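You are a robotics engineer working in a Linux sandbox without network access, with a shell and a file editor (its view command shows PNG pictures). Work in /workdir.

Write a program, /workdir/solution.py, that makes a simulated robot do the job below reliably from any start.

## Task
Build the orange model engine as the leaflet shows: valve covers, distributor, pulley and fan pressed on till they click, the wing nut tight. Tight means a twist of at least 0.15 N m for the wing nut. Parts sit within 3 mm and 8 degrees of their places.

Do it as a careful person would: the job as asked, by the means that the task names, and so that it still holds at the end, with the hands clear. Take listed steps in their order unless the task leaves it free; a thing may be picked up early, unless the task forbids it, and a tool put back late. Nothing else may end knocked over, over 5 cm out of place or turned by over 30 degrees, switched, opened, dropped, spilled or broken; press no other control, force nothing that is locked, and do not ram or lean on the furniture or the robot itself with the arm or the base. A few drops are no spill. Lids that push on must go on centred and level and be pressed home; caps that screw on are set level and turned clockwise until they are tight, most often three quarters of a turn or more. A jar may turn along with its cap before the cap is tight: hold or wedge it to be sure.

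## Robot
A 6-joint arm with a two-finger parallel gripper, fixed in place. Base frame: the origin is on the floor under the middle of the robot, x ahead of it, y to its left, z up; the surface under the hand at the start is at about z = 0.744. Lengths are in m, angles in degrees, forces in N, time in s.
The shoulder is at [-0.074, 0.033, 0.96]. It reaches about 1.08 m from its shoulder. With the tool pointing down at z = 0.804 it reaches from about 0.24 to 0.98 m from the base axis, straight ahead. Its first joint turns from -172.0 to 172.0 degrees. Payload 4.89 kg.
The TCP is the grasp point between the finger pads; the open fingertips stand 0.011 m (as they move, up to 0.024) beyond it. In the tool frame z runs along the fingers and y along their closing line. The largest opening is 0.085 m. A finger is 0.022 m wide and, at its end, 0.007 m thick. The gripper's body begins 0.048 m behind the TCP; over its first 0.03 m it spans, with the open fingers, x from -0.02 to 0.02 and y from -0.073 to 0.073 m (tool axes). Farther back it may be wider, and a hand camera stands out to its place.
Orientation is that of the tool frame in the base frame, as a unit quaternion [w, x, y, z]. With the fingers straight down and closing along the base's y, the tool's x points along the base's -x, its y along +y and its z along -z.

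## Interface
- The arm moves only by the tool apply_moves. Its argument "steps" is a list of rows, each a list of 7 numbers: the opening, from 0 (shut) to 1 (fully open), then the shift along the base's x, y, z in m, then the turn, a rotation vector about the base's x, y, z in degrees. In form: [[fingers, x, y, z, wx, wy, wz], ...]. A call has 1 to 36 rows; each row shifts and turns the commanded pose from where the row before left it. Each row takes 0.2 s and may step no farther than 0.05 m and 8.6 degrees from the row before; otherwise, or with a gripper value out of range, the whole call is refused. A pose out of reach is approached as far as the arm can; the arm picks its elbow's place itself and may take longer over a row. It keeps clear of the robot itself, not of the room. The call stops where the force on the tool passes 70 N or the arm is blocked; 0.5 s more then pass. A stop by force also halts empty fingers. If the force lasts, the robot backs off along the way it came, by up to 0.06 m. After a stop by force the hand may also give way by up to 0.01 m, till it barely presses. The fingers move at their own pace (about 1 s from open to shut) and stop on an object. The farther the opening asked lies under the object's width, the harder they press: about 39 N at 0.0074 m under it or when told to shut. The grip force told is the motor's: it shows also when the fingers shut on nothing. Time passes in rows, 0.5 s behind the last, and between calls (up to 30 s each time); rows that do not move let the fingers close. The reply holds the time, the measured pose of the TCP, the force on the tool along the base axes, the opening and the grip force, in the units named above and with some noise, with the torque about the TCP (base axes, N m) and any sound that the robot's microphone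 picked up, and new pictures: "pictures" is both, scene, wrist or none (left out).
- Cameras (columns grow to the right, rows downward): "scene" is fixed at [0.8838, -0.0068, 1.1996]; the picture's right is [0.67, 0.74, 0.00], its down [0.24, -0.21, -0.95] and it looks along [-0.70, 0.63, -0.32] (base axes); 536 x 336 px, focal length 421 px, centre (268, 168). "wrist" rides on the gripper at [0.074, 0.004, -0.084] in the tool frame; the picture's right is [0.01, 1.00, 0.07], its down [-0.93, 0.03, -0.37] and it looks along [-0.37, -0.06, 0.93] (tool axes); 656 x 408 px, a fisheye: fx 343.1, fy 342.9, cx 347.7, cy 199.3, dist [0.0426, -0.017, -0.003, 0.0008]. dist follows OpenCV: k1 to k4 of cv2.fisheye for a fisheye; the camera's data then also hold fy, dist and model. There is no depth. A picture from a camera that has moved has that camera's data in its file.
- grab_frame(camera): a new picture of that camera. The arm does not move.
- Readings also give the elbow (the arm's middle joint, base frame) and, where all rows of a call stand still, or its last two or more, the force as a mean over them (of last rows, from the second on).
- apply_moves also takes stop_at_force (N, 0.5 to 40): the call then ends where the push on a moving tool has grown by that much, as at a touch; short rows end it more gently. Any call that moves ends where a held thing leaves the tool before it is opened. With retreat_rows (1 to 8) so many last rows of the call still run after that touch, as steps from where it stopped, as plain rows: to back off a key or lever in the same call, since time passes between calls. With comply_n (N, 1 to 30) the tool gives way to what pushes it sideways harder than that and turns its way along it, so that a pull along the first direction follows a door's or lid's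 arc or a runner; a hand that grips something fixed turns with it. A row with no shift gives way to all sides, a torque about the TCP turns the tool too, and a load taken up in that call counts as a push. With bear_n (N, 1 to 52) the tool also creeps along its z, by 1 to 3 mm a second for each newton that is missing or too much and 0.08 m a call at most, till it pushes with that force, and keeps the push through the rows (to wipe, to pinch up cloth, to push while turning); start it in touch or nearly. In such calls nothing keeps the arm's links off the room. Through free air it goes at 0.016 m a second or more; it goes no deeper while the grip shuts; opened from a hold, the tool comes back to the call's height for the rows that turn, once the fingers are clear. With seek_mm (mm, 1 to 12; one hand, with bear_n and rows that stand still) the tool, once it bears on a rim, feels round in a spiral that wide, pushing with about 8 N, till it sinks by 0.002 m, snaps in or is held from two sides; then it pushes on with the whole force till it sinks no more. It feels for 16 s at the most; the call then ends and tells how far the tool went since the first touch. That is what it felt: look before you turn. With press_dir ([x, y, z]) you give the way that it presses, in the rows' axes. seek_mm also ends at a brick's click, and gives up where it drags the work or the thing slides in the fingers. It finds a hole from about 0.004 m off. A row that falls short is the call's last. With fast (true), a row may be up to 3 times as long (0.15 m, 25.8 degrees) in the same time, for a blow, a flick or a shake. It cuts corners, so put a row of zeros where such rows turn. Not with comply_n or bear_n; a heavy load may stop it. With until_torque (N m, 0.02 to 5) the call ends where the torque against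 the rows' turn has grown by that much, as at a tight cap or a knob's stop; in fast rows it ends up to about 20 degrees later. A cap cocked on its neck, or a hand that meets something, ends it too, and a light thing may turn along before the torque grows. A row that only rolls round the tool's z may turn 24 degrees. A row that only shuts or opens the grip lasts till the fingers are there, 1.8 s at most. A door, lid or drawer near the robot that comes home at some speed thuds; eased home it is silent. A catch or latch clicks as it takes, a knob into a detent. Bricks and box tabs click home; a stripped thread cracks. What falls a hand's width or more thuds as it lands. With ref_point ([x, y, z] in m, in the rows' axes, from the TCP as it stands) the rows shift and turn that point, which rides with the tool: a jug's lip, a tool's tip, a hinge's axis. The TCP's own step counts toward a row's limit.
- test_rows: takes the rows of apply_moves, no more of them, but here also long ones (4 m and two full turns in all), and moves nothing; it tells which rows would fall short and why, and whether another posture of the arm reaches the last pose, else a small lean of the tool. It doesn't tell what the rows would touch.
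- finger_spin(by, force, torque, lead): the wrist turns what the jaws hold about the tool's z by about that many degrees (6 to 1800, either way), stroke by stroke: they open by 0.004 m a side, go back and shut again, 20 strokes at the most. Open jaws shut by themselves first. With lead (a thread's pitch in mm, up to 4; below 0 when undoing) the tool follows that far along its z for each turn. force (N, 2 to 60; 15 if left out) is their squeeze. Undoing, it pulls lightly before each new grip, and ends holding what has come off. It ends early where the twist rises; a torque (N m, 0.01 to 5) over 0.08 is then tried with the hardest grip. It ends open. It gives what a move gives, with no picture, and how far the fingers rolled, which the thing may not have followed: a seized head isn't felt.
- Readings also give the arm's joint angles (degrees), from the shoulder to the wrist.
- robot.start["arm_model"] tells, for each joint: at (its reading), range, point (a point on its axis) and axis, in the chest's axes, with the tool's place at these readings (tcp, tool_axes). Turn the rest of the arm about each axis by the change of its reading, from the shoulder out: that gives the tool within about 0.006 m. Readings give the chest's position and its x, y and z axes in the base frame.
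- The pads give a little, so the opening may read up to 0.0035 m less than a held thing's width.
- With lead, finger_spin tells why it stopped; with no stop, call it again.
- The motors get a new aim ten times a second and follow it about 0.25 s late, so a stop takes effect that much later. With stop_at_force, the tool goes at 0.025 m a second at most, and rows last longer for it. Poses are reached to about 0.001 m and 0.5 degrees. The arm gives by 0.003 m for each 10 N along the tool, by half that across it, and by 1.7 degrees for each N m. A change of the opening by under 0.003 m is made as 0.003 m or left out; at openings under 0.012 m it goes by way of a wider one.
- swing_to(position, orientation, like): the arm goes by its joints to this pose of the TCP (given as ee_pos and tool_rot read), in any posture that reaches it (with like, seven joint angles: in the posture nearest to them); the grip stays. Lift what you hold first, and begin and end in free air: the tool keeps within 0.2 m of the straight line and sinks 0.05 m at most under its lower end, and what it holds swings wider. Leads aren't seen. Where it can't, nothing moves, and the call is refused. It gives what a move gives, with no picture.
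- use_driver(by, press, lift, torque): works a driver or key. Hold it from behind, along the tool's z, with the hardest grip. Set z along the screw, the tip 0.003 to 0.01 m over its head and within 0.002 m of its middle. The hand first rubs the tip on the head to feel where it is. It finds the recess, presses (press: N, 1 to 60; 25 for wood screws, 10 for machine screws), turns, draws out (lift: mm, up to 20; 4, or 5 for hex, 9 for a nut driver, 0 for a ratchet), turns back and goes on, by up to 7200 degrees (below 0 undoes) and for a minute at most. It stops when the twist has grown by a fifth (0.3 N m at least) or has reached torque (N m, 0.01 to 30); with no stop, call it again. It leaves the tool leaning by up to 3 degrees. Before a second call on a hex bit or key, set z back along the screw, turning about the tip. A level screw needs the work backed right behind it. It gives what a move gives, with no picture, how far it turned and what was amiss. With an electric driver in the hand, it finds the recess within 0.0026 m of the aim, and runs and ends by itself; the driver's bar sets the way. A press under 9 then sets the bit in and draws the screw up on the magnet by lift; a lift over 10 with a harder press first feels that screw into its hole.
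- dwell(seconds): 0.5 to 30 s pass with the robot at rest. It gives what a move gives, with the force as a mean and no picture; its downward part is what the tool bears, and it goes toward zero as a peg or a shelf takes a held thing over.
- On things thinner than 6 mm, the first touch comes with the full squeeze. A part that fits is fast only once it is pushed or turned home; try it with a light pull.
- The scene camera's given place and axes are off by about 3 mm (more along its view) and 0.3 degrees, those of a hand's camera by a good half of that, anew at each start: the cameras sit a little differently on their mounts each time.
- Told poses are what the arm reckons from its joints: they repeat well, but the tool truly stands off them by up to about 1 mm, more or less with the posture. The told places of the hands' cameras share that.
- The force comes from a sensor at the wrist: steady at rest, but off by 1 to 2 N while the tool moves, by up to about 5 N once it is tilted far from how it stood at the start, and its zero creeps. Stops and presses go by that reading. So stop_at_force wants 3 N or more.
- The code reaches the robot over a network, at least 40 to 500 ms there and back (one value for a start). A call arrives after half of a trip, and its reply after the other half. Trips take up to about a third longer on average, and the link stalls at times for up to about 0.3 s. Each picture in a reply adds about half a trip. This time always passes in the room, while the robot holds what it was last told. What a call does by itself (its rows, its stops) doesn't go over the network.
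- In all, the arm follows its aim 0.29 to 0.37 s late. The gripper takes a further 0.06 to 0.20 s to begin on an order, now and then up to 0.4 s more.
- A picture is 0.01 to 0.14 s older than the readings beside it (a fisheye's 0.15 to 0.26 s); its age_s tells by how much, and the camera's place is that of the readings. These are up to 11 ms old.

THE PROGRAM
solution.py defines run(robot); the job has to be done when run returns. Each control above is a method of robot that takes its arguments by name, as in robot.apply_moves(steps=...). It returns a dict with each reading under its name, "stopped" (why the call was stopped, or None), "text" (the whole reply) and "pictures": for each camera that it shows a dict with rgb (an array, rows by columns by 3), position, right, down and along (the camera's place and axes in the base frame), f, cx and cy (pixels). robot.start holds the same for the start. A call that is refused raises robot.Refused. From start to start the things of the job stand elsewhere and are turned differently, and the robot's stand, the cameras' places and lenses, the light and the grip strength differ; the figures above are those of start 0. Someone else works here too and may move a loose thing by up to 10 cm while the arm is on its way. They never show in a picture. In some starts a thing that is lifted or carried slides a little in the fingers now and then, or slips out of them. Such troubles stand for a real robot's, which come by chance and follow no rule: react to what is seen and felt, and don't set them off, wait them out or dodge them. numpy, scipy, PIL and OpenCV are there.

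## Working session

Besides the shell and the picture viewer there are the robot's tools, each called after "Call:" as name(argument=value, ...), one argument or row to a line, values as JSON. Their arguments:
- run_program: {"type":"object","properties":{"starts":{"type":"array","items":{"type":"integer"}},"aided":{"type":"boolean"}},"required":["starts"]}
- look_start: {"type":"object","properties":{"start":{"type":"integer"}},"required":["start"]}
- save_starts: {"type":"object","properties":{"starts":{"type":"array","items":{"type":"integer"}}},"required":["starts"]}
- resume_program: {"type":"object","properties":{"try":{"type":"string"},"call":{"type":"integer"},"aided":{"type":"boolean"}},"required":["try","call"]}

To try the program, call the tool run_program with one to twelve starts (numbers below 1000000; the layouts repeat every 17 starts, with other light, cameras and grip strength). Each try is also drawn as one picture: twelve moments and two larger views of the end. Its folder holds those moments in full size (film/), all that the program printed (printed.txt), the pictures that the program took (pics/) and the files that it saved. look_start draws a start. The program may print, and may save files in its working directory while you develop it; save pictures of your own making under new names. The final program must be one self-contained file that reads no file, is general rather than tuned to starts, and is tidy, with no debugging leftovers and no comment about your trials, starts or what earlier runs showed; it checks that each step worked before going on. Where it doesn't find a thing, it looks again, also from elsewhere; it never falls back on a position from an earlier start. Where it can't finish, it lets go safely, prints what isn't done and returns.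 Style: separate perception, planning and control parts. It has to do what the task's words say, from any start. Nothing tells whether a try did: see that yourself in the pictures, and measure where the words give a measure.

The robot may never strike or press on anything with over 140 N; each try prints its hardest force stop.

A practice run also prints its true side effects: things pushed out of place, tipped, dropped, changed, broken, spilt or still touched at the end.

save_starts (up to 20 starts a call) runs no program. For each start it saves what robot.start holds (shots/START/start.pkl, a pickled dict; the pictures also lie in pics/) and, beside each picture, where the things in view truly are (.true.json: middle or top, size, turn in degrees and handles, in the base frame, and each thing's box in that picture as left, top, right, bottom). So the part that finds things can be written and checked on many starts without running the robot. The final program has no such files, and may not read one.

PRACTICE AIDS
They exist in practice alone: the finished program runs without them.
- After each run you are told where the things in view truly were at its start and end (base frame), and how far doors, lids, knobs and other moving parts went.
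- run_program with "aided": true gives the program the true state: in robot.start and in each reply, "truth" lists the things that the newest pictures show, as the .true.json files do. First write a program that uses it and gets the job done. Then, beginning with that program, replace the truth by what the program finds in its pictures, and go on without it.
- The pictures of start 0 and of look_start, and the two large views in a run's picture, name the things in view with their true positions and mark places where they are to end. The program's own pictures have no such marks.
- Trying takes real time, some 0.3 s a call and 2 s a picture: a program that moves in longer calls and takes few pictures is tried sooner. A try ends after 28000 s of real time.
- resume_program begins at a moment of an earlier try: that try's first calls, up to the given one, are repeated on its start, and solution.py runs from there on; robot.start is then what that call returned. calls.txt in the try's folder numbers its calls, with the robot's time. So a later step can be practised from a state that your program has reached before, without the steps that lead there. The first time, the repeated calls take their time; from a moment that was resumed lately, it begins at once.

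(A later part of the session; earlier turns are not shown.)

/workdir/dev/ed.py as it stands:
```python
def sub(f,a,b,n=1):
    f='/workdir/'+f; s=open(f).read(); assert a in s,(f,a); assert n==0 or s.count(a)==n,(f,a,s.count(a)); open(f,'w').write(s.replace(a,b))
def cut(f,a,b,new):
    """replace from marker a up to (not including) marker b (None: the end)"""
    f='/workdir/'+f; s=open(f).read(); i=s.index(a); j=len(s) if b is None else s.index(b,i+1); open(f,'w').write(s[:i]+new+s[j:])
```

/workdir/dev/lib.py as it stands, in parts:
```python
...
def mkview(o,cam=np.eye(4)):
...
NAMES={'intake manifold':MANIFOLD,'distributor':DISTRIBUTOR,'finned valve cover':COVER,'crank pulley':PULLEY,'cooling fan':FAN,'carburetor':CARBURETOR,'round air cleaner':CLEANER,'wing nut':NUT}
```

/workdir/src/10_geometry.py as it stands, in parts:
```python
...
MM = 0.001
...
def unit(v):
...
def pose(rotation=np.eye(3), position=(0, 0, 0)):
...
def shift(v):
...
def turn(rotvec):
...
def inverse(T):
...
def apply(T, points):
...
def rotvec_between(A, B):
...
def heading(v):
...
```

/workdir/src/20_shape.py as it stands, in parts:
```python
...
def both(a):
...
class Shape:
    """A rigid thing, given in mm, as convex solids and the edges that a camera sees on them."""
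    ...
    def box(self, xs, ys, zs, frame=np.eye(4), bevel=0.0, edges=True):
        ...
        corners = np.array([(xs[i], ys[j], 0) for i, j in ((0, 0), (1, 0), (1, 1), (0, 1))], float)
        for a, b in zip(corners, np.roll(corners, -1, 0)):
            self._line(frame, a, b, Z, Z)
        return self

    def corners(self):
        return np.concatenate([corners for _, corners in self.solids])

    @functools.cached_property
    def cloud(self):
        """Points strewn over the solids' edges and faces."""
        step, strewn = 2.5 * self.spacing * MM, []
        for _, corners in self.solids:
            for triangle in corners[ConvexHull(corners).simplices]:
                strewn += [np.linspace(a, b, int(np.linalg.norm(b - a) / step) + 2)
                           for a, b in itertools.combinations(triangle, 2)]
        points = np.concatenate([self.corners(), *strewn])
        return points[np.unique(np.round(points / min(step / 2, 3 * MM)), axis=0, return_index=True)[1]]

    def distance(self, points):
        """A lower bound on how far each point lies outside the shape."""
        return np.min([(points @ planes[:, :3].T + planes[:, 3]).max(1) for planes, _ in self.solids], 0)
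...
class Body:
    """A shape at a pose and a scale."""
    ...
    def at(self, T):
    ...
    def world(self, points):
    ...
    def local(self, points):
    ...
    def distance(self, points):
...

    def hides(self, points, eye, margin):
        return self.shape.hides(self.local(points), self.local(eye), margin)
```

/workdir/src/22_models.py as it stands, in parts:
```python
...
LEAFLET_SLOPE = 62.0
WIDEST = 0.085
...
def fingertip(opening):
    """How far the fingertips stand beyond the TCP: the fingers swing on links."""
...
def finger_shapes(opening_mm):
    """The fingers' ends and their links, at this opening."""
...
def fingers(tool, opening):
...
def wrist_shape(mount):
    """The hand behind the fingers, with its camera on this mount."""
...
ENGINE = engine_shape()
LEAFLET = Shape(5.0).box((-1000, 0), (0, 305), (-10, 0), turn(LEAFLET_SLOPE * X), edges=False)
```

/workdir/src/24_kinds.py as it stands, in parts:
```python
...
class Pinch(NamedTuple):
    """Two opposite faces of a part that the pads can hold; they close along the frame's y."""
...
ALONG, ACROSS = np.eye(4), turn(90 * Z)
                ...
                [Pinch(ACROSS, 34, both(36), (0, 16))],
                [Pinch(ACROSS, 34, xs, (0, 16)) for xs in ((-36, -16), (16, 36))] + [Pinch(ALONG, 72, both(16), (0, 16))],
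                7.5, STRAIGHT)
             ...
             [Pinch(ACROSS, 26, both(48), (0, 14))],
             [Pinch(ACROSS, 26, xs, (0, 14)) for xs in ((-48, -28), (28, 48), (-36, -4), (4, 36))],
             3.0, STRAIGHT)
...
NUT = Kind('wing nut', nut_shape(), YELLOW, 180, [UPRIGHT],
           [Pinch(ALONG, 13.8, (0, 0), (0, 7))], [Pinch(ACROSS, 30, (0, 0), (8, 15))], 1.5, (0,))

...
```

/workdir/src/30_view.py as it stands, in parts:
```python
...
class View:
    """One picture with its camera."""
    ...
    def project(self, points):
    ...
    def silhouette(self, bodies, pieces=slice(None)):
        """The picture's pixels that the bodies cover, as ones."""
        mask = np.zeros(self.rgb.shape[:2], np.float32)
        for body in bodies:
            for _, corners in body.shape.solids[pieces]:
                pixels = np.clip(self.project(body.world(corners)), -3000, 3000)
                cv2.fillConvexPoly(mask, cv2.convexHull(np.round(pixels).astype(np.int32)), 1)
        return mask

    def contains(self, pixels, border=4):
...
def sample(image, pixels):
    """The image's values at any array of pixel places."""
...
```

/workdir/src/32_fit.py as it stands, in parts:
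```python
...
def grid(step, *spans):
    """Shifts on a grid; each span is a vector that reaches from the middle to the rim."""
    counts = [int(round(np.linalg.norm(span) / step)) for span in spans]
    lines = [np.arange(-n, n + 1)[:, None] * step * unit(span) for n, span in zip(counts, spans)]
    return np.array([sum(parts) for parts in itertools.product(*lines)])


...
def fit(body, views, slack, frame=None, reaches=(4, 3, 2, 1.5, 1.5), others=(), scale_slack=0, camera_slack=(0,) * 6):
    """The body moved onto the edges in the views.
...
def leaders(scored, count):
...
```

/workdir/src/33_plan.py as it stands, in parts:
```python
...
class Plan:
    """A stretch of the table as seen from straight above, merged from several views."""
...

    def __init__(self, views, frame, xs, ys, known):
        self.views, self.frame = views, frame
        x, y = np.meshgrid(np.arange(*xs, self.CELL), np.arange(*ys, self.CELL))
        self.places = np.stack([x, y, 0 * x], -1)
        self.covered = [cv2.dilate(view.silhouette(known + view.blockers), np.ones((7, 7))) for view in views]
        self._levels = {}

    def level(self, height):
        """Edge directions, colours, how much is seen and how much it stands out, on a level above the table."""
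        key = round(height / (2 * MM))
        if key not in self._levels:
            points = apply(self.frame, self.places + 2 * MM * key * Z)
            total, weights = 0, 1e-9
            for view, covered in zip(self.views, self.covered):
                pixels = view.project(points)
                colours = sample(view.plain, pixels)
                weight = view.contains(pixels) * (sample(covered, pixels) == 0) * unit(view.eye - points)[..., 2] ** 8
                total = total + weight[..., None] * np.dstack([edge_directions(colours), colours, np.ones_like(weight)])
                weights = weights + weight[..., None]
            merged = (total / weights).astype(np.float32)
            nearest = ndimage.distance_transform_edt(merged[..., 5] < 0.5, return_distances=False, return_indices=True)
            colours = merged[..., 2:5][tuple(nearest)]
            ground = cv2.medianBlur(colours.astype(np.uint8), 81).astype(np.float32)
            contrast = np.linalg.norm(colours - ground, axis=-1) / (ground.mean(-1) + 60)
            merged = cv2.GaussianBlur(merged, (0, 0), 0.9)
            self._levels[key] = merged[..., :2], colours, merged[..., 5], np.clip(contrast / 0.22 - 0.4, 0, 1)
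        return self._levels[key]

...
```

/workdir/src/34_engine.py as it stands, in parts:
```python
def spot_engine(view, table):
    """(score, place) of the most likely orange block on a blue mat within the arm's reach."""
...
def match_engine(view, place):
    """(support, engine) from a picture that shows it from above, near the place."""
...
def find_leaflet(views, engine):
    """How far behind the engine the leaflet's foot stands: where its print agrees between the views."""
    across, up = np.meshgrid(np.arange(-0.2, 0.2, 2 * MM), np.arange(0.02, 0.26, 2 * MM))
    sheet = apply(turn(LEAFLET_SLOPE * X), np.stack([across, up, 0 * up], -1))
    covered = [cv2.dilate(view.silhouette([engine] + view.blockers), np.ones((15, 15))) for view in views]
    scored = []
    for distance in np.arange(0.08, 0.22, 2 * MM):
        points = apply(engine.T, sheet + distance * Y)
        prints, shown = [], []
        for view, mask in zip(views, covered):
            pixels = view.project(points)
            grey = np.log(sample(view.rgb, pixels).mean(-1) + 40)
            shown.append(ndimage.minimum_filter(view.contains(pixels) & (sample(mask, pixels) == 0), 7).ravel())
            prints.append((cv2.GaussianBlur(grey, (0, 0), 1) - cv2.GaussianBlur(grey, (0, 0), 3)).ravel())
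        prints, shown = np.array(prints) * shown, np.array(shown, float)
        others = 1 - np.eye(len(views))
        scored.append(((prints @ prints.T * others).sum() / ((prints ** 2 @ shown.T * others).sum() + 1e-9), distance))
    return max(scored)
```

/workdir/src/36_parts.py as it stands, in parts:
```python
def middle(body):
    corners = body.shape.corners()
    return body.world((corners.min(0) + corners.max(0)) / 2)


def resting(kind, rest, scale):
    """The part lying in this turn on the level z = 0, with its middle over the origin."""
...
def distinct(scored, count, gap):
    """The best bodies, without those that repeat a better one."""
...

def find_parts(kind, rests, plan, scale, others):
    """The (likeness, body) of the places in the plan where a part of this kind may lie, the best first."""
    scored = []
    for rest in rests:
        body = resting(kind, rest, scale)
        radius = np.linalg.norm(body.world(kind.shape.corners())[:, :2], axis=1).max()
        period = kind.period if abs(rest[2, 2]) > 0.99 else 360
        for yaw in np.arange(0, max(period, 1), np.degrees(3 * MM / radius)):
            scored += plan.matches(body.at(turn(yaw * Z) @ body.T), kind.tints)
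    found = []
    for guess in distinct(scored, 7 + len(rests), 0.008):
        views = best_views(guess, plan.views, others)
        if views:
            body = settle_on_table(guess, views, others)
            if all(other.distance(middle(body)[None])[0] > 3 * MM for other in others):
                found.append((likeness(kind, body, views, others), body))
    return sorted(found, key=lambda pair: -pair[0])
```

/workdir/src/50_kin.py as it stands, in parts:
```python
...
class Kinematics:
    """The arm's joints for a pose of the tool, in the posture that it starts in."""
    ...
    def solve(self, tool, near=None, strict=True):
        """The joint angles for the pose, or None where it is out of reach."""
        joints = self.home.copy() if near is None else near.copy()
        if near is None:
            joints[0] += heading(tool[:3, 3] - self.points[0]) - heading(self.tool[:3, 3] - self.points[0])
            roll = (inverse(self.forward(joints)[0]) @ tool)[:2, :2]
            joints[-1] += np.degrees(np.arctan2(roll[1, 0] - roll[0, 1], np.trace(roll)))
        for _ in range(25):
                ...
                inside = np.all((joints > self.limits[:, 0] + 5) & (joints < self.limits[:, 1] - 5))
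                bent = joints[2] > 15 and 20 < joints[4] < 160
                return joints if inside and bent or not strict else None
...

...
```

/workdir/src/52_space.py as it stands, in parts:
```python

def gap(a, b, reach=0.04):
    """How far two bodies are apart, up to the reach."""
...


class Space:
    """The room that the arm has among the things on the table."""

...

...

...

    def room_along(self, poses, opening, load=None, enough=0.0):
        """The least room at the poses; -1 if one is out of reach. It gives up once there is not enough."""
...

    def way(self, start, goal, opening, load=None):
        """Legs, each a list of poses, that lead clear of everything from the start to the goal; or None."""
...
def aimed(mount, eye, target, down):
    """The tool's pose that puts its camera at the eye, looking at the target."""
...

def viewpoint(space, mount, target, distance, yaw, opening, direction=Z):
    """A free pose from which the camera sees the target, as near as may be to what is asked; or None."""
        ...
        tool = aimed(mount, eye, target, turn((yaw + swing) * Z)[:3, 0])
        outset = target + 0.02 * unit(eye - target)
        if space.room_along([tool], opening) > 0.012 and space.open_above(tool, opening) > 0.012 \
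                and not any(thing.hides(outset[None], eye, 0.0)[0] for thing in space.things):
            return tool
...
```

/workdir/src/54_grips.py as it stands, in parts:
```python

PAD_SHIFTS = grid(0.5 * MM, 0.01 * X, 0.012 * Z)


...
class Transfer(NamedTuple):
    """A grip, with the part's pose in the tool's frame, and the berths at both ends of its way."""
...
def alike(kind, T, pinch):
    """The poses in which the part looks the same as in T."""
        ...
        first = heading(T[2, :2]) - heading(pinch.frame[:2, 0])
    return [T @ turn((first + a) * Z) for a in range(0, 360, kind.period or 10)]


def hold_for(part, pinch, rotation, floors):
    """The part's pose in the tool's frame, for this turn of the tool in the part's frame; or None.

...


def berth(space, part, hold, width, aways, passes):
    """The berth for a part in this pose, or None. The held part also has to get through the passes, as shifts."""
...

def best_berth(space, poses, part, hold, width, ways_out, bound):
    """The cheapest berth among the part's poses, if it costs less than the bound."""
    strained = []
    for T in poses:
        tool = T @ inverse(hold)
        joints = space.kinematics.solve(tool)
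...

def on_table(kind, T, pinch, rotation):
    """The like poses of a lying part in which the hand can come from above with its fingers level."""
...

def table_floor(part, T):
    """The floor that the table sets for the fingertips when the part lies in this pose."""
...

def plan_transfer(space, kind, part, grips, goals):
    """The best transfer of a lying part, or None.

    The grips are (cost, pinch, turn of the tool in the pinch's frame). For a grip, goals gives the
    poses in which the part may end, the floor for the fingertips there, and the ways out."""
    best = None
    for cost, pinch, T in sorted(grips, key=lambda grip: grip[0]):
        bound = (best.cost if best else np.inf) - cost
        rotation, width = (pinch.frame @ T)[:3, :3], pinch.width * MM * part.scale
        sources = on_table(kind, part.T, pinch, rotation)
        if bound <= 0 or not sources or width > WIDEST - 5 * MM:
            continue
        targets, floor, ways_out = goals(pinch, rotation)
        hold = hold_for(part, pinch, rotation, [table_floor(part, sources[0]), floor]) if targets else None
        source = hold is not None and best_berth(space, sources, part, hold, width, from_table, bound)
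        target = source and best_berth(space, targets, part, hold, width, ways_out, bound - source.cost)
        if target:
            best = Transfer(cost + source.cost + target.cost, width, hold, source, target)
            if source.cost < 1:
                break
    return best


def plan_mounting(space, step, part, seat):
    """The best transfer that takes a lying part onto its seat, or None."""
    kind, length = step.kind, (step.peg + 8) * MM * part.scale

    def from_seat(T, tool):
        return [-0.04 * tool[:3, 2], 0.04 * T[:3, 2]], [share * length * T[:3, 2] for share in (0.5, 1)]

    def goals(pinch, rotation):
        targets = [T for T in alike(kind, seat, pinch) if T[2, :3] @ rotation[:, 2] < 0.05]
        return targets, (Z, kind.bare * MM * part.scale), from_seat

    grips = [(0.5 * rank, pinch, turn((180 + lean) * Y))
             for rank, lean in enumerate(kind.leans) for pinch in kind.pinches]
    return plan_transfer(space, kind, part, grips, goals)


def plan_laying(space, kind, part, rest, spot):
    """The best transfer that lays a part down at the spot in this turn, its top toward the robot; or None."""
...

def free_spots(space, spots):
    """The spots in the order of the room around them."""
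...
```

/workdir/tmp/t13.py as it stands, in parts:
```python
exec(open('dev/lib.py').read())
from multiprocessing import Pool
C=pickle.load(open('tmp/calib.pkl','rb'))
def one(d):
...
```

View /workdir/tmp/a.png

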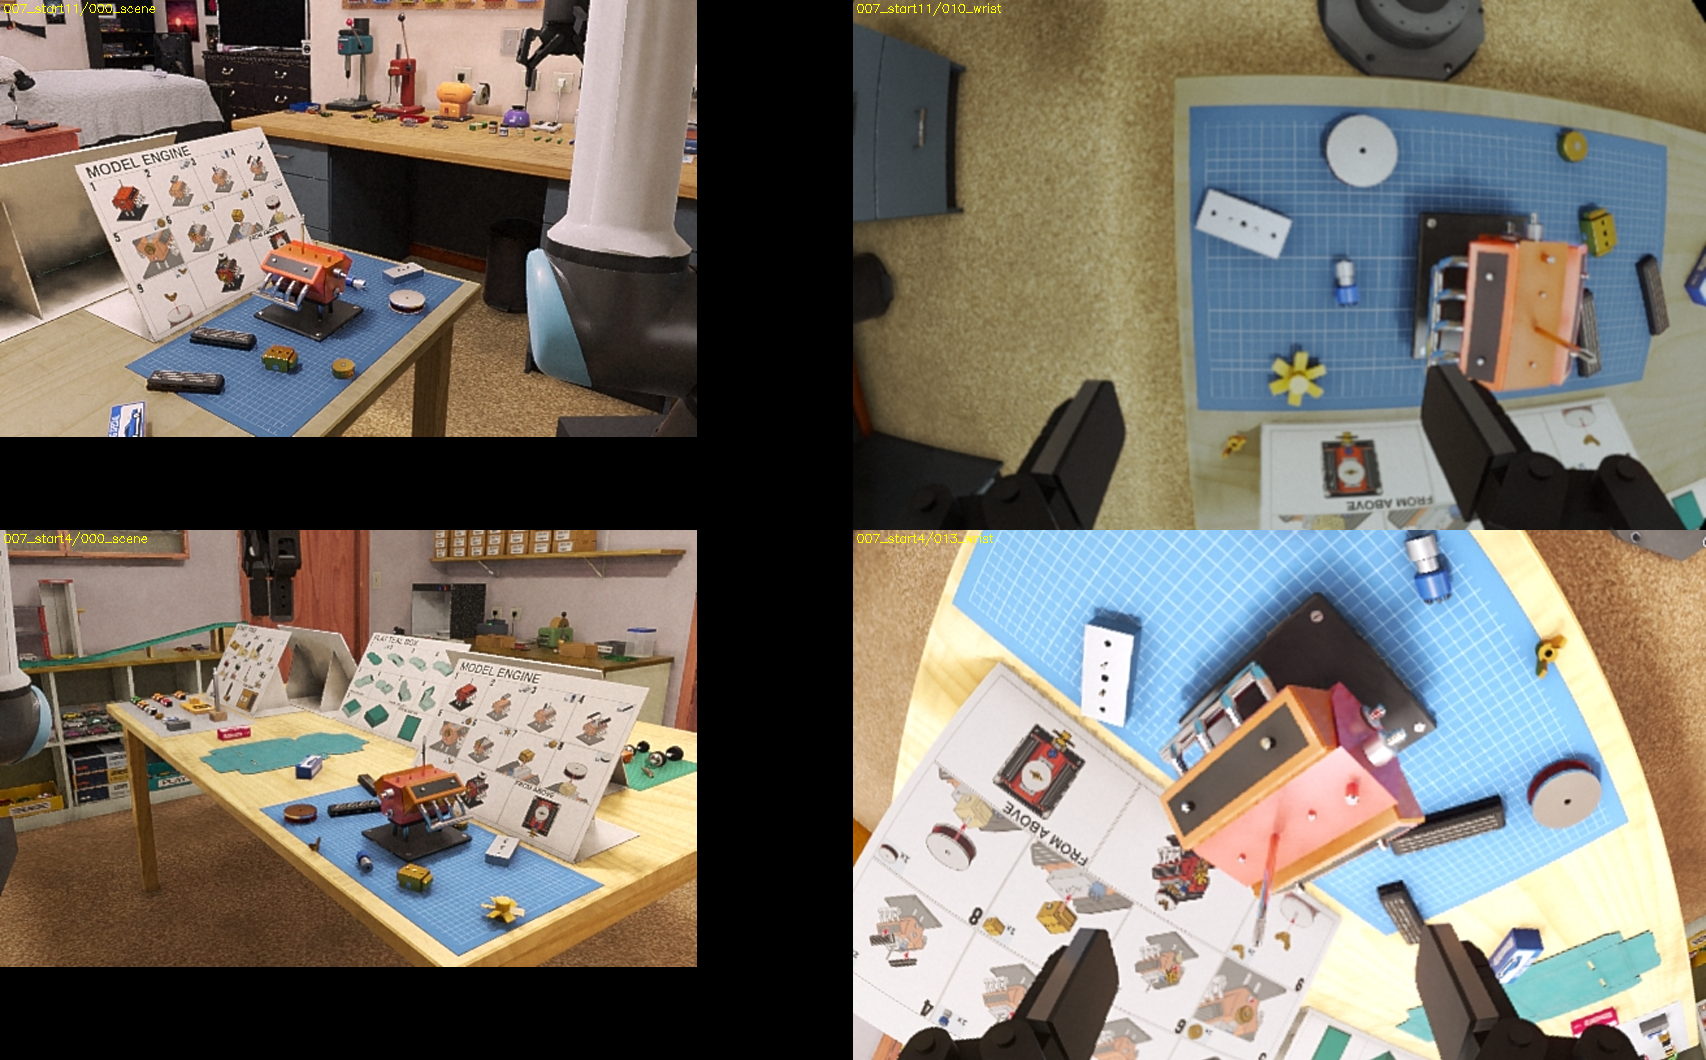

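```bash
cd /workdir && cat > tmp/t15.py <<'EOF'
exec(open('dev/lib.py').read())
C=pickle.load(open('tmp/calib.pkl','rb'))
def setup(k,kind,built=True):
    c=[c for d,c in C.items() if d[14:]==str(k)][0]
    E=Body(ENGINE,c['T'],c['s']); kin=Kinematics(c['start']); W=wrist_shape(c['mount'])
    lf=[t for t in c['truth'] if 'leaflet' in t['name']][0]; lx=apply(inverse(E.T),lf['centre'])[0]+.215
    loose=[(NAMES[n],Body(NAMES[n].shape,T,c['s'])) for n,T in c['parts']]; fixed=[E,Body(LEAFLET,E.T@shift(c['leaf']*Y+lx*X))]
    for st in STEPS:
        if not built and st.kind is not kind: continue
        i=[k is st.kind for k,_ in loose].index(True); b=loose.pop(i)[1]
        if st.kind is kind: return E,Space(kin,W,E.T[2,3],fixed+[x for _,x in loose]),b
        fixed.append(b.at(E.T@pose(st.seat[:3,:3],st.seat[:3,3]*MM*E.scale)))
if __name__=='__main__':
  for k,kind,built in((11,NUT,True),(2,NUT,True),(2,NUT,False),(4,PULLEY,True),(4,PULLEY,False)):
    E,sp,b=setup(k,kind,built); res=[]; print(k,built,apply(inverse(E.T),b.T[:3,3]))
    for pinch in kind.pinches+kind.spares:
        for lean in range(-54,55,6):
            for tilt in (0,4,-4,8,-8,12,-12):
                R=(pinch.frame@turn((180+lean)*Y)@turn(tilt*X))[:3,:3]; h=hold_for(b,pinch,R,[table_floor(b,b.T)])
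                if h is None: continue
                for T in alike(kind,b.T,pinch):
                    tool=T@inverse(h); op=pinch.width*b.scale*MM+.006
                    g=[min(gap(p,t) for t in sp.things) for p in fingers(tool,op)+[Body(sp.wrist,tool)]]
                    res.append((min(g),pinch.width,lean,tilt,tool,np.round(np.array(g)*1e3)))
    res.sort(key=lambda r:-r[0])
    for r in res[:5]: print('  ',r[1:4],r[5],'camdir %.0f'%heading((inverse(E.T)@r[4])[:3,0]),sp.kinematics.solve(r[4],strict=False), sp.room_along([r[4]],r[1]*MM+.008))
EOF
python tmp/t15.py
```

```text
11 True [0.238 0.161 0.   ]
   (13.8, -54, 4) [ 4. 18. 32.] camdir 44 None -1.0
   (13.8, 54, -4) [ 4. 18. 33.] camdir -136 None -1.0
   (13.8, -54, 0) [ 4. 16. 26.] camdir 44 None -1.0
   (13.8, 54, 0) [ 4. 16. 28.] camdir -136 None -1.0
   (13.8, -48, 0) [ 3. 13. 25.] camdir 44 None -1.0
2 True [0.031 0.107 0.   ]
   (30, 12, -12) [11. 14.  7.] camdir -69 [ 30.343  80.599   8.19   71.902  89.42  -42.471] -1.0
   (30, 6, -12) [11. 15.  7.] camdir -69 [ 29.341  71.747  26.949  86.026  85.635 -44.507] 0.002822276905754279
   (30, 12, -8) [ 9. 15.  6.] camdir -69 [ 31.345  75.836  18.459  80.069  92.124 -41.541] 0.0019014771752158856
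   (30, 18, 8) [ 6. 11.  5.] camdir -69 [ 35.926  70.59   31.328  92.576 107.349 -37.906] 0.0005148262073391592
   (30, -6, -12) [ 6. 11.  4.] camdir -69 [ 27.349  64.268  44.224 103.743  77.459 -47.799] 0.0002117091021424898
2 False [0.031 0.107 0.   ]
   (30, 6, -4) [11. 16. 11.] camdir -69 [ 31.279  67.55   36.693  97.132  91.113 -42.436] 0.006905534462568561
   (30, 6, -12) [11. 15. 13.] camdir -69 [ 29.341  71.747  26.949  86.026  85.635 -44.507] 0.009275911200874436
   (30, 6, -8) [10. 16. 14.] camdir -69 [ 30.303  69.385  32.274  91.819  88.327 -43.415] 0.009320962870005622
   (30, 0, -12) [10. 14. 15.] camdir -69 [ 28.368  67.43   36.725  95.525  81.636 -46.259] 0.008960154099680786
   (30, 0, -8) [10. 13. 11.] camdir -69 [ 29.211  65.264  41.655 101.274  84.327 -45.063] 0.006753313429319136
4 True [0.009 0.088 0.   ]
   (30, 18, -8) [5. 6. 6.] camdir -71 None -1.0
   (30, 24, -4) [ 5. 10.  6.] camdir -81 None -1.0
   (30, 24, 8) [5. 9. 5.] camdir -101 None -1.0
   (30, 24, -8) [5. 5. 5.] camdir -61 None -1.0
   (30, 18, -8) [5. 4. 7.] camdir -61 [-11.822  81.113   7.336  71.335  99.779 -52.069] -1.0
4 False [0.009 0.088 0.   ]
   (30, 18, -8) [ 5.  6. 13.] camdir -71 None -1.0
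   (30, 24, -4) [ 5. 10.  6.] camdir -81 None -1.0
   (30, 24, 8) [5. 9. 5.] camdir -101 None -1.0
   (30, 24, -8) [5. 5. 5.] camdir -61 None -1.0
   (30, 18, -8) [ 5.  4. 13.] camdir -61 [-11.822  81.113   7.336  71.335  99.779 -52.069] -1.0
```

```bash
cd /workdir && python - <<'EOF'
exec(open('/workdir/dev/ed.py').read())
cut('src/54_grips.py','def hold_for','def berth(','''def hold_for(part, grip, floors):
    """The part's pose in the tool's frame for this grip, or None.

    The pads get enough of the faces and nothing that is wider, and keep above the floors, which are
    (normal, least height) in the part's frame."""
    pinch, rotation, size = grip.pinch, grip.rotation, part.scale * MM
    half = pinch.width / 2 * size
    tip = fingertip(2 * half)
    faces = np.array([[(x, y, z) for x in np.arange(pinch.xs[0], pinch.xs[1] + 1, 4)
                       for z in np.arange(pinch.zs[0], pinch.zs[1] + 0.1)] for y in both(pinch.width / 2)])
    faces = apply(pinch.frame, faces) * size @ rotation
    centre = faces.mean((0, 1))
    reach = 0.01 + abs(grip.corner) * np.ptp(faces, axis=(0, 1)) / 2
    places = centre + grid((0.5 + abs(grip.corner)) * MM, reach[0] * X, (reach[2] + 0.002) * Z) + (0.011 - tip) * Z
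    for (normal, height), x, y in itertools.product(floors, both(0.011), both(half + 0.01)):
        places = places[(places + (x, y, tip)) @ (normal @ rotation) >= height]
    cloud = part.shape.cloud * part.scale @ rotation
    places = places[cloud[:, 2].min() - places[:, 2] > -0.042]
    wider = cloud[np.abs(apply(inverse(pinch.frame), part.shape.cloud / MM)[:, 1]) > pinch.width / 2 + 0.6]

    def on_pad(points, margin):
        x, z = (points[:, axis] - places[:, axis, None] for axis in (0, 2))
        return ((np.abs(x) < 0.011 + margin) & (z < tip + margin / 2)).sum(1)

    touched = np.minimum(*(on_pad(face, -1.5 * MM) for face in faces)) * (on_pad(wider, 1.5 * MM) == 0)
    if not (touched >= 4).any():
        return None
    merit = touched / touched.max() - (np.linalg.norm(centre - places - (tip - 0.009) * Z, axis=1) / 0.025) ** 2
    if grip.corner:
        merit = places @ (grip.corner * X - Z)
    best = np.argmax(np.where(touched >= max(4, 0.4 * touched.max()), merit, -np.inf))
    return inverse(pose(rotation, rotation @ places[best]))


''')
sub('src/54_grips.py','PAD_SHIFTS = grid(0.5 * MM, 0.01 * X, 0.012 * Z)\n','''class Grip(NamedTuple):
    """A pinch with the tool's turn in the part's frame. It takes the middle of the pads, or one of their corners."""
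    cost: float
    pinch: Pinch
    rotation: np.ndarray
    corner: int = 0
''')
sub('src/32_fit.py','''    lines = [np.arange(-n, n + 1)[:, None] * step * unit(span) for n, span in zip(counts, spans)]
    return np.array([sum(parts) for parts in itertools.product(*lines)])''','''    places = np.meshgrid(*(np.arange(-n, n + 1) * step for n in counts))
    return sum(place.reshape(-1, 1) * unit(span) for place, span in zip(places, spans))''')
sub('src/54_grips.py','''    strained = []
    for T in poses:
''','''    strained = []
    for T in itertools.compress(poses, space.may_fit(np.array(poses) @ inverse(hold), width + 5 * MM)):
''')
sub('src/52_space.py','''    def room_along(''','''    def may_fit(self, tools, opening):
        """A quick test of many poses by the corners of the hand."""
        fits = np.ones(len(tools), bool)
        for shape in (self.wrist, *finger_shapes(round(opening / MM))[::-1]):
            for thing in self.things:
                if fits.any():
                    corners = shape.corners() @ tools[fits, :3, :3].transpose(0, 2, 1) + tools[fits, None, :3, 3]
                    fits[fits] = (thing.within(corners, 1 * MM).min(1) >= 1 * MM) & (corners[..., 2].min(1) > self.table)
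        return fits

    def room_along(''')
cut('src/52_space.py','def gap(','class Space','''def gap(a, b, reach=0.03):
    """How far two bodies are apart, up to the reach."""
    return min(other.within(one.world(one.shape.cloud), reach).min() for one, other in ((a, b), (b, a)))


''')
sub('src/20_shape.py','''    def hides(self, points, eye, margin):
''','''    def within(self, points, reach):
        """The distances of an array of points, up to the reach."""
        points, (low, high) = self.local(points), self.shape.bounds
        near = ((points > low - reach) & (points < high + reach)).all(-1)
        distances = np.full(near.shape, reach)
        if near.any():
            distances[near] = np.minimum(self.shape.distance(points[near]) * self.scale, reach)
        return distances

    def hides(self, points, eye, margin):
''')
sub('src/20_shape.py','''    @functools.cached_property
    def cloud''','''    @functools.cached_property
    def bounds(self):
        return self.corners().min(0), self.corners().max(0)

    @functools.cached_property
    def cloud''')
sub('src/36_parts.py','''    corners = body.shape.corners()
    return body.world((corners.min(0) + corners.max(0)) / 2)''','''    return body.world(sum(body.shape.bounds) / 2)''')
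cut('src/54_grips.py','def plan_transfer','def free_spots','''def plan_transfer(space, kind, part, grips, goals):
    """The best transfer of a lying part, or None.

    For a grip, goals gives the poses in which the part may end, the floor for the fingertips there,
    and the ways out."""
    best = None
    for grip in sorted(grips, key=lambda grip: grip.cost):
        bound, width = (best.cost if best else np.inf) - grip.cost, grip.pinch.width * MM * part.scale
        sources = on_table(kind, part.T, grip) if bound > 0 and width < WIDEST - 5 * MM else []
        targets, floor, ways_out = goals(grip) if sources else ([], None, None)
        hold = hold_for(part, grip, [table_floor(part, sources[0]), floor]) if targets else None
        source = hold is not None and best_berth(space, sources, part, hold, width, from_table, bound)
        target = source and best_berth(space, targets, part, hold, width, ways_out, bound - source.cost)
        if target:
            best = Transfer(grip.cost + source.cost + target.cost, width, hold, source, target)
            if source.cost < 0.7:
                break
    return best


def plan_mounting(space, step, part, seat):
    """The best transfer that takes a lying part onto its seat, or None."""
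    kind, length = step.kind, (step.peg + 8) * MM * part.scale

    def from_seat(T, tool):
        return [-0.04 * tool[:3, 2], 0.04 * T[:3, 2]], [share * length * T[:3, 2] for share in (0.5, 1)]

    def goals(grip):
        targets = [T for T in alike(kind, seat, grip.pinch) if T[2, :3] @ grip.rotation[:, 2] < 0.05]
        return targets, (Z, kind.bare * MM * part.scale), from_seat

    grips = [Grip(0.5 * rank, pinch, (pinch.frame @ turn((180 + lean) * Y))[:3, :3])
             for rank, lean in enumerate(kind.leans) for pinch in kind.pinches]
    return plan_transfer(space, kind, part, grips, goals)


def plan_laying(space, kind, part, rest, spot):
    """The best transfer that lays a part down at the spot in this turn, its top toward the robot; or None."""
    lying = resting(kind, rest, part.scale).T
    poses = [shift(spot) @ turn(yaw * Z) @ lying for yaw in range(0, 360, 30)]
    poses = [T for T in poses if abs(T[2, 2]) > 0.9 or T[:3, 2] @ unit(spot * [1, 1, 0]) < -0.45]

    def goals(grip):
        targets = [S for T in poses for S in on_table(kind, T, grip)[:1]]
        return targets, table_floor(part, targets[0]) if targets else None, from_table

    grips = []
    for rank, pinch in enumerate(kind.pinches + kind.spares):
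        ups = alike(kind, part.T, pinch)[:, 2, :3]
        for lean, tilt in itertools.product(range(0, 360, 6), (0, 5, -5, 11, -11)):
            rotation = (pinch.frame @ turn(lean * Y) @ turn(tilt * X))[:3, :3]
            cost = 0.5 * (rank >= len(kind.pinches)) + abs(tilt) / 12 + 2 * (1 + (ups @ rotation[:, 2]).min())
            grips += [Grip(cost + 0.4 * abs(corner), pinch, rotation, corner) for corner in (0, 1, -1)]
    return plan_transfer(space, kind, part, grips, goals)


''')
sub('src/54_grips.py','''    return [T @ turn((first + a) * Z) for a in range(0, 360, kind.period or 10)]''','''    return T @ turn(first * Z) @ ROUND[::(kind.period or 10) // 10]''')
sub('src/54_grips.py','class Grip(','ROUND = np.array([turn(a * Z) for a in range(0, 360, 10)])\n\n\nclass Grip(')
cut('src/54_grips.py','def on_table','def table_floor','''def on_table(kind, T, grip):
    """The like poses of a lying part in which the hand comes from above, with its fingers about level."""
    return [S for S in alike(kind, T, grip.pinch)
            if abs(S[2, :3] @ grip.pinch.frame[:3, 1]) < 0.15 and S[2, :3] @ grip.rotation[:, 2] < -0.45]


''')
sub('src/24_kinds.py',"[Pinch(ACROSS, 34, xs, (0, 16)) for xs in ((-36, -16), (16, 36))] + [Pinch(ALONG","[Pinch(ALONG")
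sub('src/24_kinds.py',"[Pinch(ACROSS, 26, xs, (0, 14)) for xs in ((-48, -28), (28, 48), (-36, -4), (4, 36))]","[]")
sub('src/24_kinds.py',"[Pinch(ACROSS, 30, (0, 0), (8, 15))]","[Pinch(ALONG, 3.2, both(14), (9, 15)), Pinch(ACROSS, 30, (0, 0), (8, 15))]")
sub('src/50_kin.py','joints[2] > 15','joints[2] > 12')
EOF
OMP_NUM_THREADS=1 timeout 560 python tmp/t13.py
```

```text
0
    dis (direct None; lay w18 lean 15 tilt -0 c0.5 room 4.7 4s) 60 0.3+1.2 7s
1 7s
2
    cov (direct None; lay w28 lean 0 tilt 0 c0.2 room 4.9 2s) -0 0.0+2.3
    nut (direct None; lay w32 lean 11 tilt 11 c2.0 room 1.8 3s) -0 0.1+2.2 11s
3 6s
4
    man (direct 2.3; lay w37 lean 0 tilt 0 c0.5 room 4.0 4s) -0 0.2+1.7
    dis (direct 2.0; lay w20 lean 3 tilt -0 c0.6 room 4.7 1s) 60 0.1+1.2
    pul (direct None; lay NONE!!!!! 4s)NONE!!!!!!! 16s
5
    dis (direct 1.9; lay w19 lean 3 tilt 0 c0.5 room 4.8 0s) 60 0.3+1.3
    cov (direct 2.4; lay w27 lean 0 tilt 0 c0.0 room 12.0 5s) -0 0.0+2.4 16s
6
    nut (direct None; lay w15 lean 18 tilt 0 c0.4 room 5.7 2s) -0 0.0+2.3 6s
7
    pul (direct 2.4; lay w32 lean 18 tilt 0 c0.2 room 6.5 5s) 45 0.3+1.8 10s
8
    dis (direct None; lay w16 lean 3 tilt -0 c0.4 room 4.6 5s) 60 0.1+1.6 10s
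9 11s
10
    man (direct 2.8; lay w33 lean 12 tilt 0 c0.0 room 8.0 2s) -0 0.0+1.7
    dis (direct None; lay w18 lean 52 tilt -7 c2.1 room 4.4 11s) 60 0.2+1.5
    cov (direct None; lay w25 lean 0 tilt 0 c0.5 room 11.4 0s) -0 0.0+2.6 22s
11
    dis (direct None; lay w20 lean 11 tilt 11 c0.3 room 7.3 17s)-60 0.5+0.9
    nut (direct None; lay w32 lean 6 tilt 0 c1.8 room 1.4 9s) -0 0.1+2.3 31s
12 5s
13
    dis (direct None; lay w16 lean 27 tilt 0 c1.1 room 4.7 27s) 60 0.1+1.7
    pul (direct None; lay w28 lean 24 tilt 0 c0.5 room 6.2 2s) 45 0.3+2.0 38s
14 5s
15
    car (direct None; lay w47 lean 12 tilt 0 c0.6 room 5.3 1s) -0 0.1+0.2
    nut (direct None; lay w14 lean 30 tilt 0 c0.6 room 5.8 2s) -0 0.0+2.4 9s
16
    dis (direct None; lay w18 lean 3 tilt -0 c0.6 room 4.9 1s) 60 0.3+1.5
    cov (direct None; lay w25 lean 0 tilt 0 c0.0 room 11.4 0s) -0 0.0+2.5 7s
```

```bash
cd /workdir && cat > src/60_arm.py <<'EOF'


# ======================================================================================
# Control: the arm, and the steps of the job
# ======================================================================================

class Setback(Exception):
    """A step did not work."""


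class Arm:
    """The robot's controls in terms of poses, with its newest readings."""

    def __init__(self, robot):
        self.robot = robot
        self.kinematics = Kinematics(robot.start)
        self.clicks = 0
        self.take(robot.start)
        self.grip = self.opening
        self.correction = np.eye(4)
        self.mounts = []

    def take(self, reply):
        w, x, y, z = reply['tool_rot']
        self.tool = pose(Rotation.from_quat([x, y, z, w]).as_matrix(), reply['ee_pos'])
        self.opening = reply['opening']
        self.force = np.array(reply.get('mean force', reply['wrist_force']), float)
        self.reply = reply
        return reply

    @property
    def mount(self):
        """The camera's pose in the tool's frame."""
        rotation = Rotation.from_matrix([T[:3, :3] for T in self.mounts]).mean().as_matrix()
        return pose(rotation, np.mean([T[:3, 3] for T in self.mounts], 0)) @ self.correction

    def row(self, move=(0, 0, 0), rotvec=(0, 0, 0)):
        return [float(v) for v in (np.clip(self.grip / WIDEST, 0, 1), *move, *rotvec)]

    def rows(self, poses, step=0.035, swing=7.5):
        rows = []
        for a, b in zip([self.tool] + poses, poses):
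            move, rotvec = b[:3, 3] - a[:3, 3], rotvec_between(a, b)
            count = int(max(np.linalg.norm(move) / step, np.linalg.norm(rotvec) / swing)) + 1
            rows += [self.row(move / count, rotvec / count)] * count
        return rows

    def send(self, rows, **options):
        """Runs the rows, and tells why they were stopped, if they were."""
        for first in range(0, len(rows), 36):
            stopped = self.take(self.robot.apply_moves(steps=rows[first:first + 36], **options))['stopped']
            if stopped:
                return stopped
        return None

    def follow(self, legs, step=0.035):
        """Moves through free air, and pauses at the end of each leg so as not to cut the corner."""
        stopped = self.send(self.rows([T for leg in legs for T in leg + leg[-1:]], step))
        if stopped or np.linalg.norm(self.tool[:3, 3] - legs[-1][-1][:3, 3]) > 5 * MM:
            raise Setback(stopped or 'the arm fell short')

    def creep(self, goal, force=6, step=5 * MM):
        """Moves slowly, and tells whether a touch ended the move."""
        return self.send(self.rows([goal], step, 3), stop_at_force=force) is not None

    def set_grip(self, opening):
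        self.grip = opening
        self.send([self.row()] * 2)

    def rest(self):
        """The force on the tool at rest."""
        self.send([self.row()] * 3)
        return self.force

    def look(self):
        """A picture from the hand's camera, taken at rest."""
        self.send([self.row()] * 2, pictures='wrist')
        return self.view(self.reply)

    def view(self, reply):
        view = View(reply['pictures']['wrist'], opening=self.opening)
        self.mounts.append(inverse(self.tool) @ view.T)
        view.T = view.T @ self.correction
        view.tool = self.tool = view.T @ inverse(self.mount)
        view.blockers = fingers(view.tool, self.opening)
        return view
EOF
cat > src/62_bench.py <<'EOF'


class Part:
    """A part of the kit and where it was seen last; the body is None while its place is not known."""

    def __init__(self, step):
        self.step, self.kind = step, step.kind
        self.body = None
        self.mounted = False


class Bench:
    """What is known of the things on the table, and the looks that keep it up to date."""

    TABLE = 0.744
    # Where the camera looks to and from, in the engine's frame, and how the hand is turned.
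    SURVEY = [((-0.21, -0.02, 0), (-0.21, -0.05, 0.31), 90), ((-0.04, 0.06, 0.03), (-0.13, 0.08, 0.31), 20),
              ((-0.01, -0.02, 0.09), (-0.11, -0.14, 0.29), 45), ((0, -0.08, 0.04), (0, -0.17, 0.27), 90),
              ((0.01, -0.02, 0.09), (0.11, -0.14, 0.29), 135), ((0.04, 0.06, 0.03), (0.13, 0.08, 0.31), 160),
              ((0.18, 0, 0), (0.19, -0.04, 0.31), 90)]

    def __init__(self, arm):
        self.arm = arm
        self.parts = [Part(step) for step in STEPS]
        self.engine = self.leaflet = self.wrist = None
        self.views = []

    def bodies(self, without=None):
        return [self.engine] + [part.body for part in self.parts if part.body and part is not without]

    def space(self, without=None):
        return Space(self.arm.kinematics, self.wrist, self.engine.T[2, 3], self.bodies(without) + [self.leaflet])

    def seat(self, step, engine=None):
        engine = engine or self.engine
        return engine.T @ pose(step.seat[:3, :3], step.seat[:3, 3] * MM * engine.scale)

    def travel(self, goal, load=None):
        legs = self.space().way(self.arm.tool, goal, self.arm.opening, load)
        if legs is None:
            raise Setback('there is no free way')
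        self.arm.follow(legs)

    def look_at(self, target, distance, yaw, direction=Z, clear=True):
        """A view of the target, or None where the camera cannot get one."""
        tool = viewpoint(self.space(), self.arm.mount, target, distance, yaw, self.arm.opening, direction, clear)
        if tool is None:
            return None
        self.travel(tool)
        return self.arm.look()

    def find_engine(self):
        arm, start = self.arm, self.arm.robot.start
        spots = [spot_engine(view, self.TABLE) for view in (View(start['pictures']['scene']), arm.view(start))]
        self.wrist = wrist_shape(arm.mount)
        sweep = [0.7 * turn((heading(arm.tool[:3, 3]) + a) * Z)[:3, 0] + self.TABLE * Z
                 for a in (0, -25, -50, -75, 25, 50)]
        for place in leaders(spots, 2) + sweep:
            outward = unit(place * [1, 1, 0])
            tool = aimed(arm.mount, place - 0.1 * outward + 0.43 * Z, place + 0.05 * Z, outward)
            legs = Space(arm.kinematics, self.wrist, self.TABLE + 0.27, []).way(arm.tool, tool, arm.opening)
            if legs:
                arm.follow(legs)
                self.views = [arm.look()]
                support, engine = match_engine(self.views[0], place)
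                if support > 0.48:
                    self.engine, self.leaflet = engine, Body(LEAFLET, engine.T @ shift((0.4, 0.11, 0)))
                    return
        raise Setback('the engine was not found')

    def look_around(self):
        engine, views = self.engine.T, []
        for target, eye, yaw in self.SURVEY:
            line = apply(engine, eye) - apply(engine, target)
            views.append(self.look_at(apply(engine, target), np.linalg.norm(line), heading(engine[:3, 0]) + yaw, line, False))
        return [view for view in views if view]

    def survey(self):
        """Measures the engine, the camera's true mount and the leaflet, and finds the parts."""
        self.views += self.look_around()
        told, slack = self.views[0].T, (20, 20, 20, 0, 0, 5)
        engine = fit(self.engine, self.views, slack, reaches=(8, 6, 4, 3), scale_slack=5)
        self.engine = fit(engine, self.views, slack, scale_slack=5, camera_slack=(2, 2, 3, 0.4, 0.4, 0.4))
        self.arm.correction = self.arm.correction @ inverse(told) @ self.views[0].T
        self.leaflet = find_leaflet(self.views, self.engine)
        self.take_stock(self.views)

    def take_stock(self, views):
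        """Finds the loose parts in the views, the large ones first so that they are not taken for small ones."""
        loose = [part for part in self.parts if not part.mounted]
        for part in loose:
            part.body = None
        for part in sorted(loose, key=lambda part: -np.prod(np.ptp(part.kind.shape.bounds, axis=0))):
            plan = Plan(views, self.engine.T, (-0.42, 0.32), (-0.21, 0.2), self.bodies() + [self.leaflet])
            found = find_parts(part.kind, part.kind.rests[:1], plan, self.engine.scale, self.bodies())
            if found and found[0][0] > 0.3:
                part.body = found[0][1]
            note('stock', part.kind.name, [round(s, 2) for s, _ in found[:2]], body=part.body)  #DEV

    def inspect(self, part):
        """Measures a loose part from close by, and returns the view; None if it is not there."""
        place = middle(part.body)
        view = self.look_at(place, 0.17, heading(place))
        if view is None:
            return None
        others = self.bodies(part)
        plan = Plan([view], shift((*place[:2], self.engine.T[2, 3])), both(0.12), both(0.12), others + [self.leaflet])
        found = find_parts(part.kind, part.kind.rests, plan, self.engine.scale, others, [part.body])
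        part.body = found[0][1] if found and found[0][0] > 0.35 else None
        note('inspect', part.kind.name, [round(s, 2) for s, _ in found[:3]], body=found and found[0][1], view=view)  #DEV
        return view if part.body else None
EOF
python - <<'EOF'
exec(open('/workdir/dev/ed.py').read())
sub('src/52_space.py','opening, direction=Z):','opening, direction, clear):')
sub('src/52_space.py',"outset = target + 0.02 * unit(eye - target)","outset = target + 0.025 * unit(eye - target)")
sub('src/52_space.py',"and not any(thing.hides(outset[None], eye, 0.0)[0] for thing in space.things):","and not (clear and any(thing.hides(outset[None], eye, 5 * MM)[0] for thing in space.things)):")
sub('src/36_parts.py','plan, scale, others):','plan, scale, others, guesses=()):')
sub('src/36_parts.py','for guess in distinct(scored, 7 + len(rests), 0.008):','for guess in [*guesses, *distinct(scored, 7 + len(rests), 0.008)]:')
sub('src/30_view.py','''                pixels = np.clip(self.project(body.world(corners)), -3000, 3000)
''','''                pixels = np.clip(self.project(body.world(corners)), -3000, 3000)
''')
sub('src/22_models.py',"LEAFLET = Shape(5.0).box((-1000, 0), (0, 305), (-10, 0), turn(LEAFLET_SLOPE * X), edges=False)","LEAFLET = Shape(5.0).box((-1000, 0), (0, 305), (-10, 0), turn(LEAFLET_SLOPE * X), edges=False)")
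sub('src/33_plan.py','def __init__(self, views, frame, xs, ys, known):\n        self.views, self.frame = views, frame','def __init__(self, views, frame, xs, ys, known, screens=()):\n        self.views, self.frame, self.screens = views, frame, screens')
sub('src/33_plan.py','''        self._levels = {}
''','''        self.hidden = [np.zeros(x.shape, bool) for _ in views]
        for screen, (view, hidden) in itertools.product(screens, zip(views, self.hidden)):
            hidden |= screen.hides(apply(frame, self.places.reshape(-1, 3) + 5 * MM * Z), view.eye, 4 * MM).reshape(x.shape)
        self._levels = {}
''')
sub('src/33_plan.py','self.views, self.frame, self.screens = views, frame, screens','self.views, self.frame = views, frame')
sub('src/33_plan.py','for view, covered in zip(self.views, self.covered):','for view, covered, hidden in zip(self.views, self.covered, self.hidden):')
sub('src/33_plan.py','weight = view.contains(pixels) * (sample(covered, pixels) == 0) * unit(view.eye - points)[..., 2] ** 8','''free = view.contains(pixels) & (sample(covered, pixels) == 0) & ~hidden
                weight = free * unit(view.eye - points)[..., 2] ** 8 / (view.eye[2] - points[..., 2]) ** 4''')
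sub('src/62_bench.py','self.bodies() + [self.leaflet])\n            found','self.bodies(), [self.leaflet])\n            found')
sub('src/62_bench.py','others + [self.leaflet])','others, [self.leaflet])')
sub('src/34_engine.py','''"""How far behind the engine the leaflet's foot stands: where its print agrees between the views."""''','''"""The leaflet behind the engine: it stands where its print agrees between the views."""''')
sub('src/34_engine.py','''    return max(scored)
''','''    foot = engine.T @ shift(max(scored)[1] * Y)
    return Body(LEAFLET, foot @ shift(paper_end(views, covered, foot @ turn(LEAFLET_SLOPE * X)) * X))


def paper_end(views, covered, sheet):
    """How far along the sheet's x its white paper reaches."""
    xs = np.arange(0, 0.34, 2 * MM)
    across, up = np.meshgrid(xs, np.arange(0.01, 0.26, 4 * MM))
    points = apply(sheet, np.stack([across, up, 0 * up], -1))
    white, seen = np.zeros((2, len(xs)))
    for view, mask in zip(views, covered):
        pixels = view.project(points)
        colours, shown = sample(view.rgb, pixels), view.contains(pixels) & (sample(mask, pixels) == 0)
        inner = colours[shown & (across < 0.12)]
        if len(inner) > 200:
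            paper = np.percentile(inner, 65, axis=0)
            white += (shown & (np.linalg.norm(unit(colours) - unit(paper), axis=-1) < 0.03)).sum(0)
            seen += shown.sum(0)
    return xs[np.argmax(np.cumsum((white + 1) / (seen + 1) - 0.35))] + 5 * MM
''')
EOF
cat > tmp/t16.py <<'EOF'
exec(open('dev/lib.py').read())
C=pickle.load(open('tmp/calib.pkl','rb'))
for d,c in C.items():
    L=pickle.load(open(d+'/log.pkl','rb'))
    vs=[mkview(o,c['cam']) for o in L if o['tag'] in('engine','top','survey')]
    E=Body(ENGINE,c['T'],c['s']); t0=time.time(); b=find_leaflet(vs,E)
    lf=[t for t in c['truth'] if 'leaflet' in t['name']][0]; p=apply(inverse(E.T),lf['centre'])+[.21,-.0965,-.131]
    print(d[14:],np.round((apply(inverse(E.T),b.T[:3,3])-p)*1e3)[:2],round(time.time()-t0,1),end=' | ')
EOF
python tmp/t16.py
```

```text
0 [6. 0.] 2.0 | 1 [2. 1.] 2.0 | 2 [74.  1.] 2.0 | 3 [5. 0.] 1.9 | 4 [3. 2.] 1.7 | 5 [5. 3.] 1.9 | 6 [4. 1.] 1.7 | 7 [ 5. -2.] 1.8 | 8 [ 3. -1.] 1.9 | 9 [ 3. -1.] 1.9 | 10 [4. 1.] 1.7 | 11 [5. 0.] 2.0 | 12 [ 4. -0.] 1.9 | 13 [6. 0.] 1.9 | 14 [3. 1.] 2.0 | 15 [4. 1.] 1.8 | 16 [5. 1.] 1.8 | 
```

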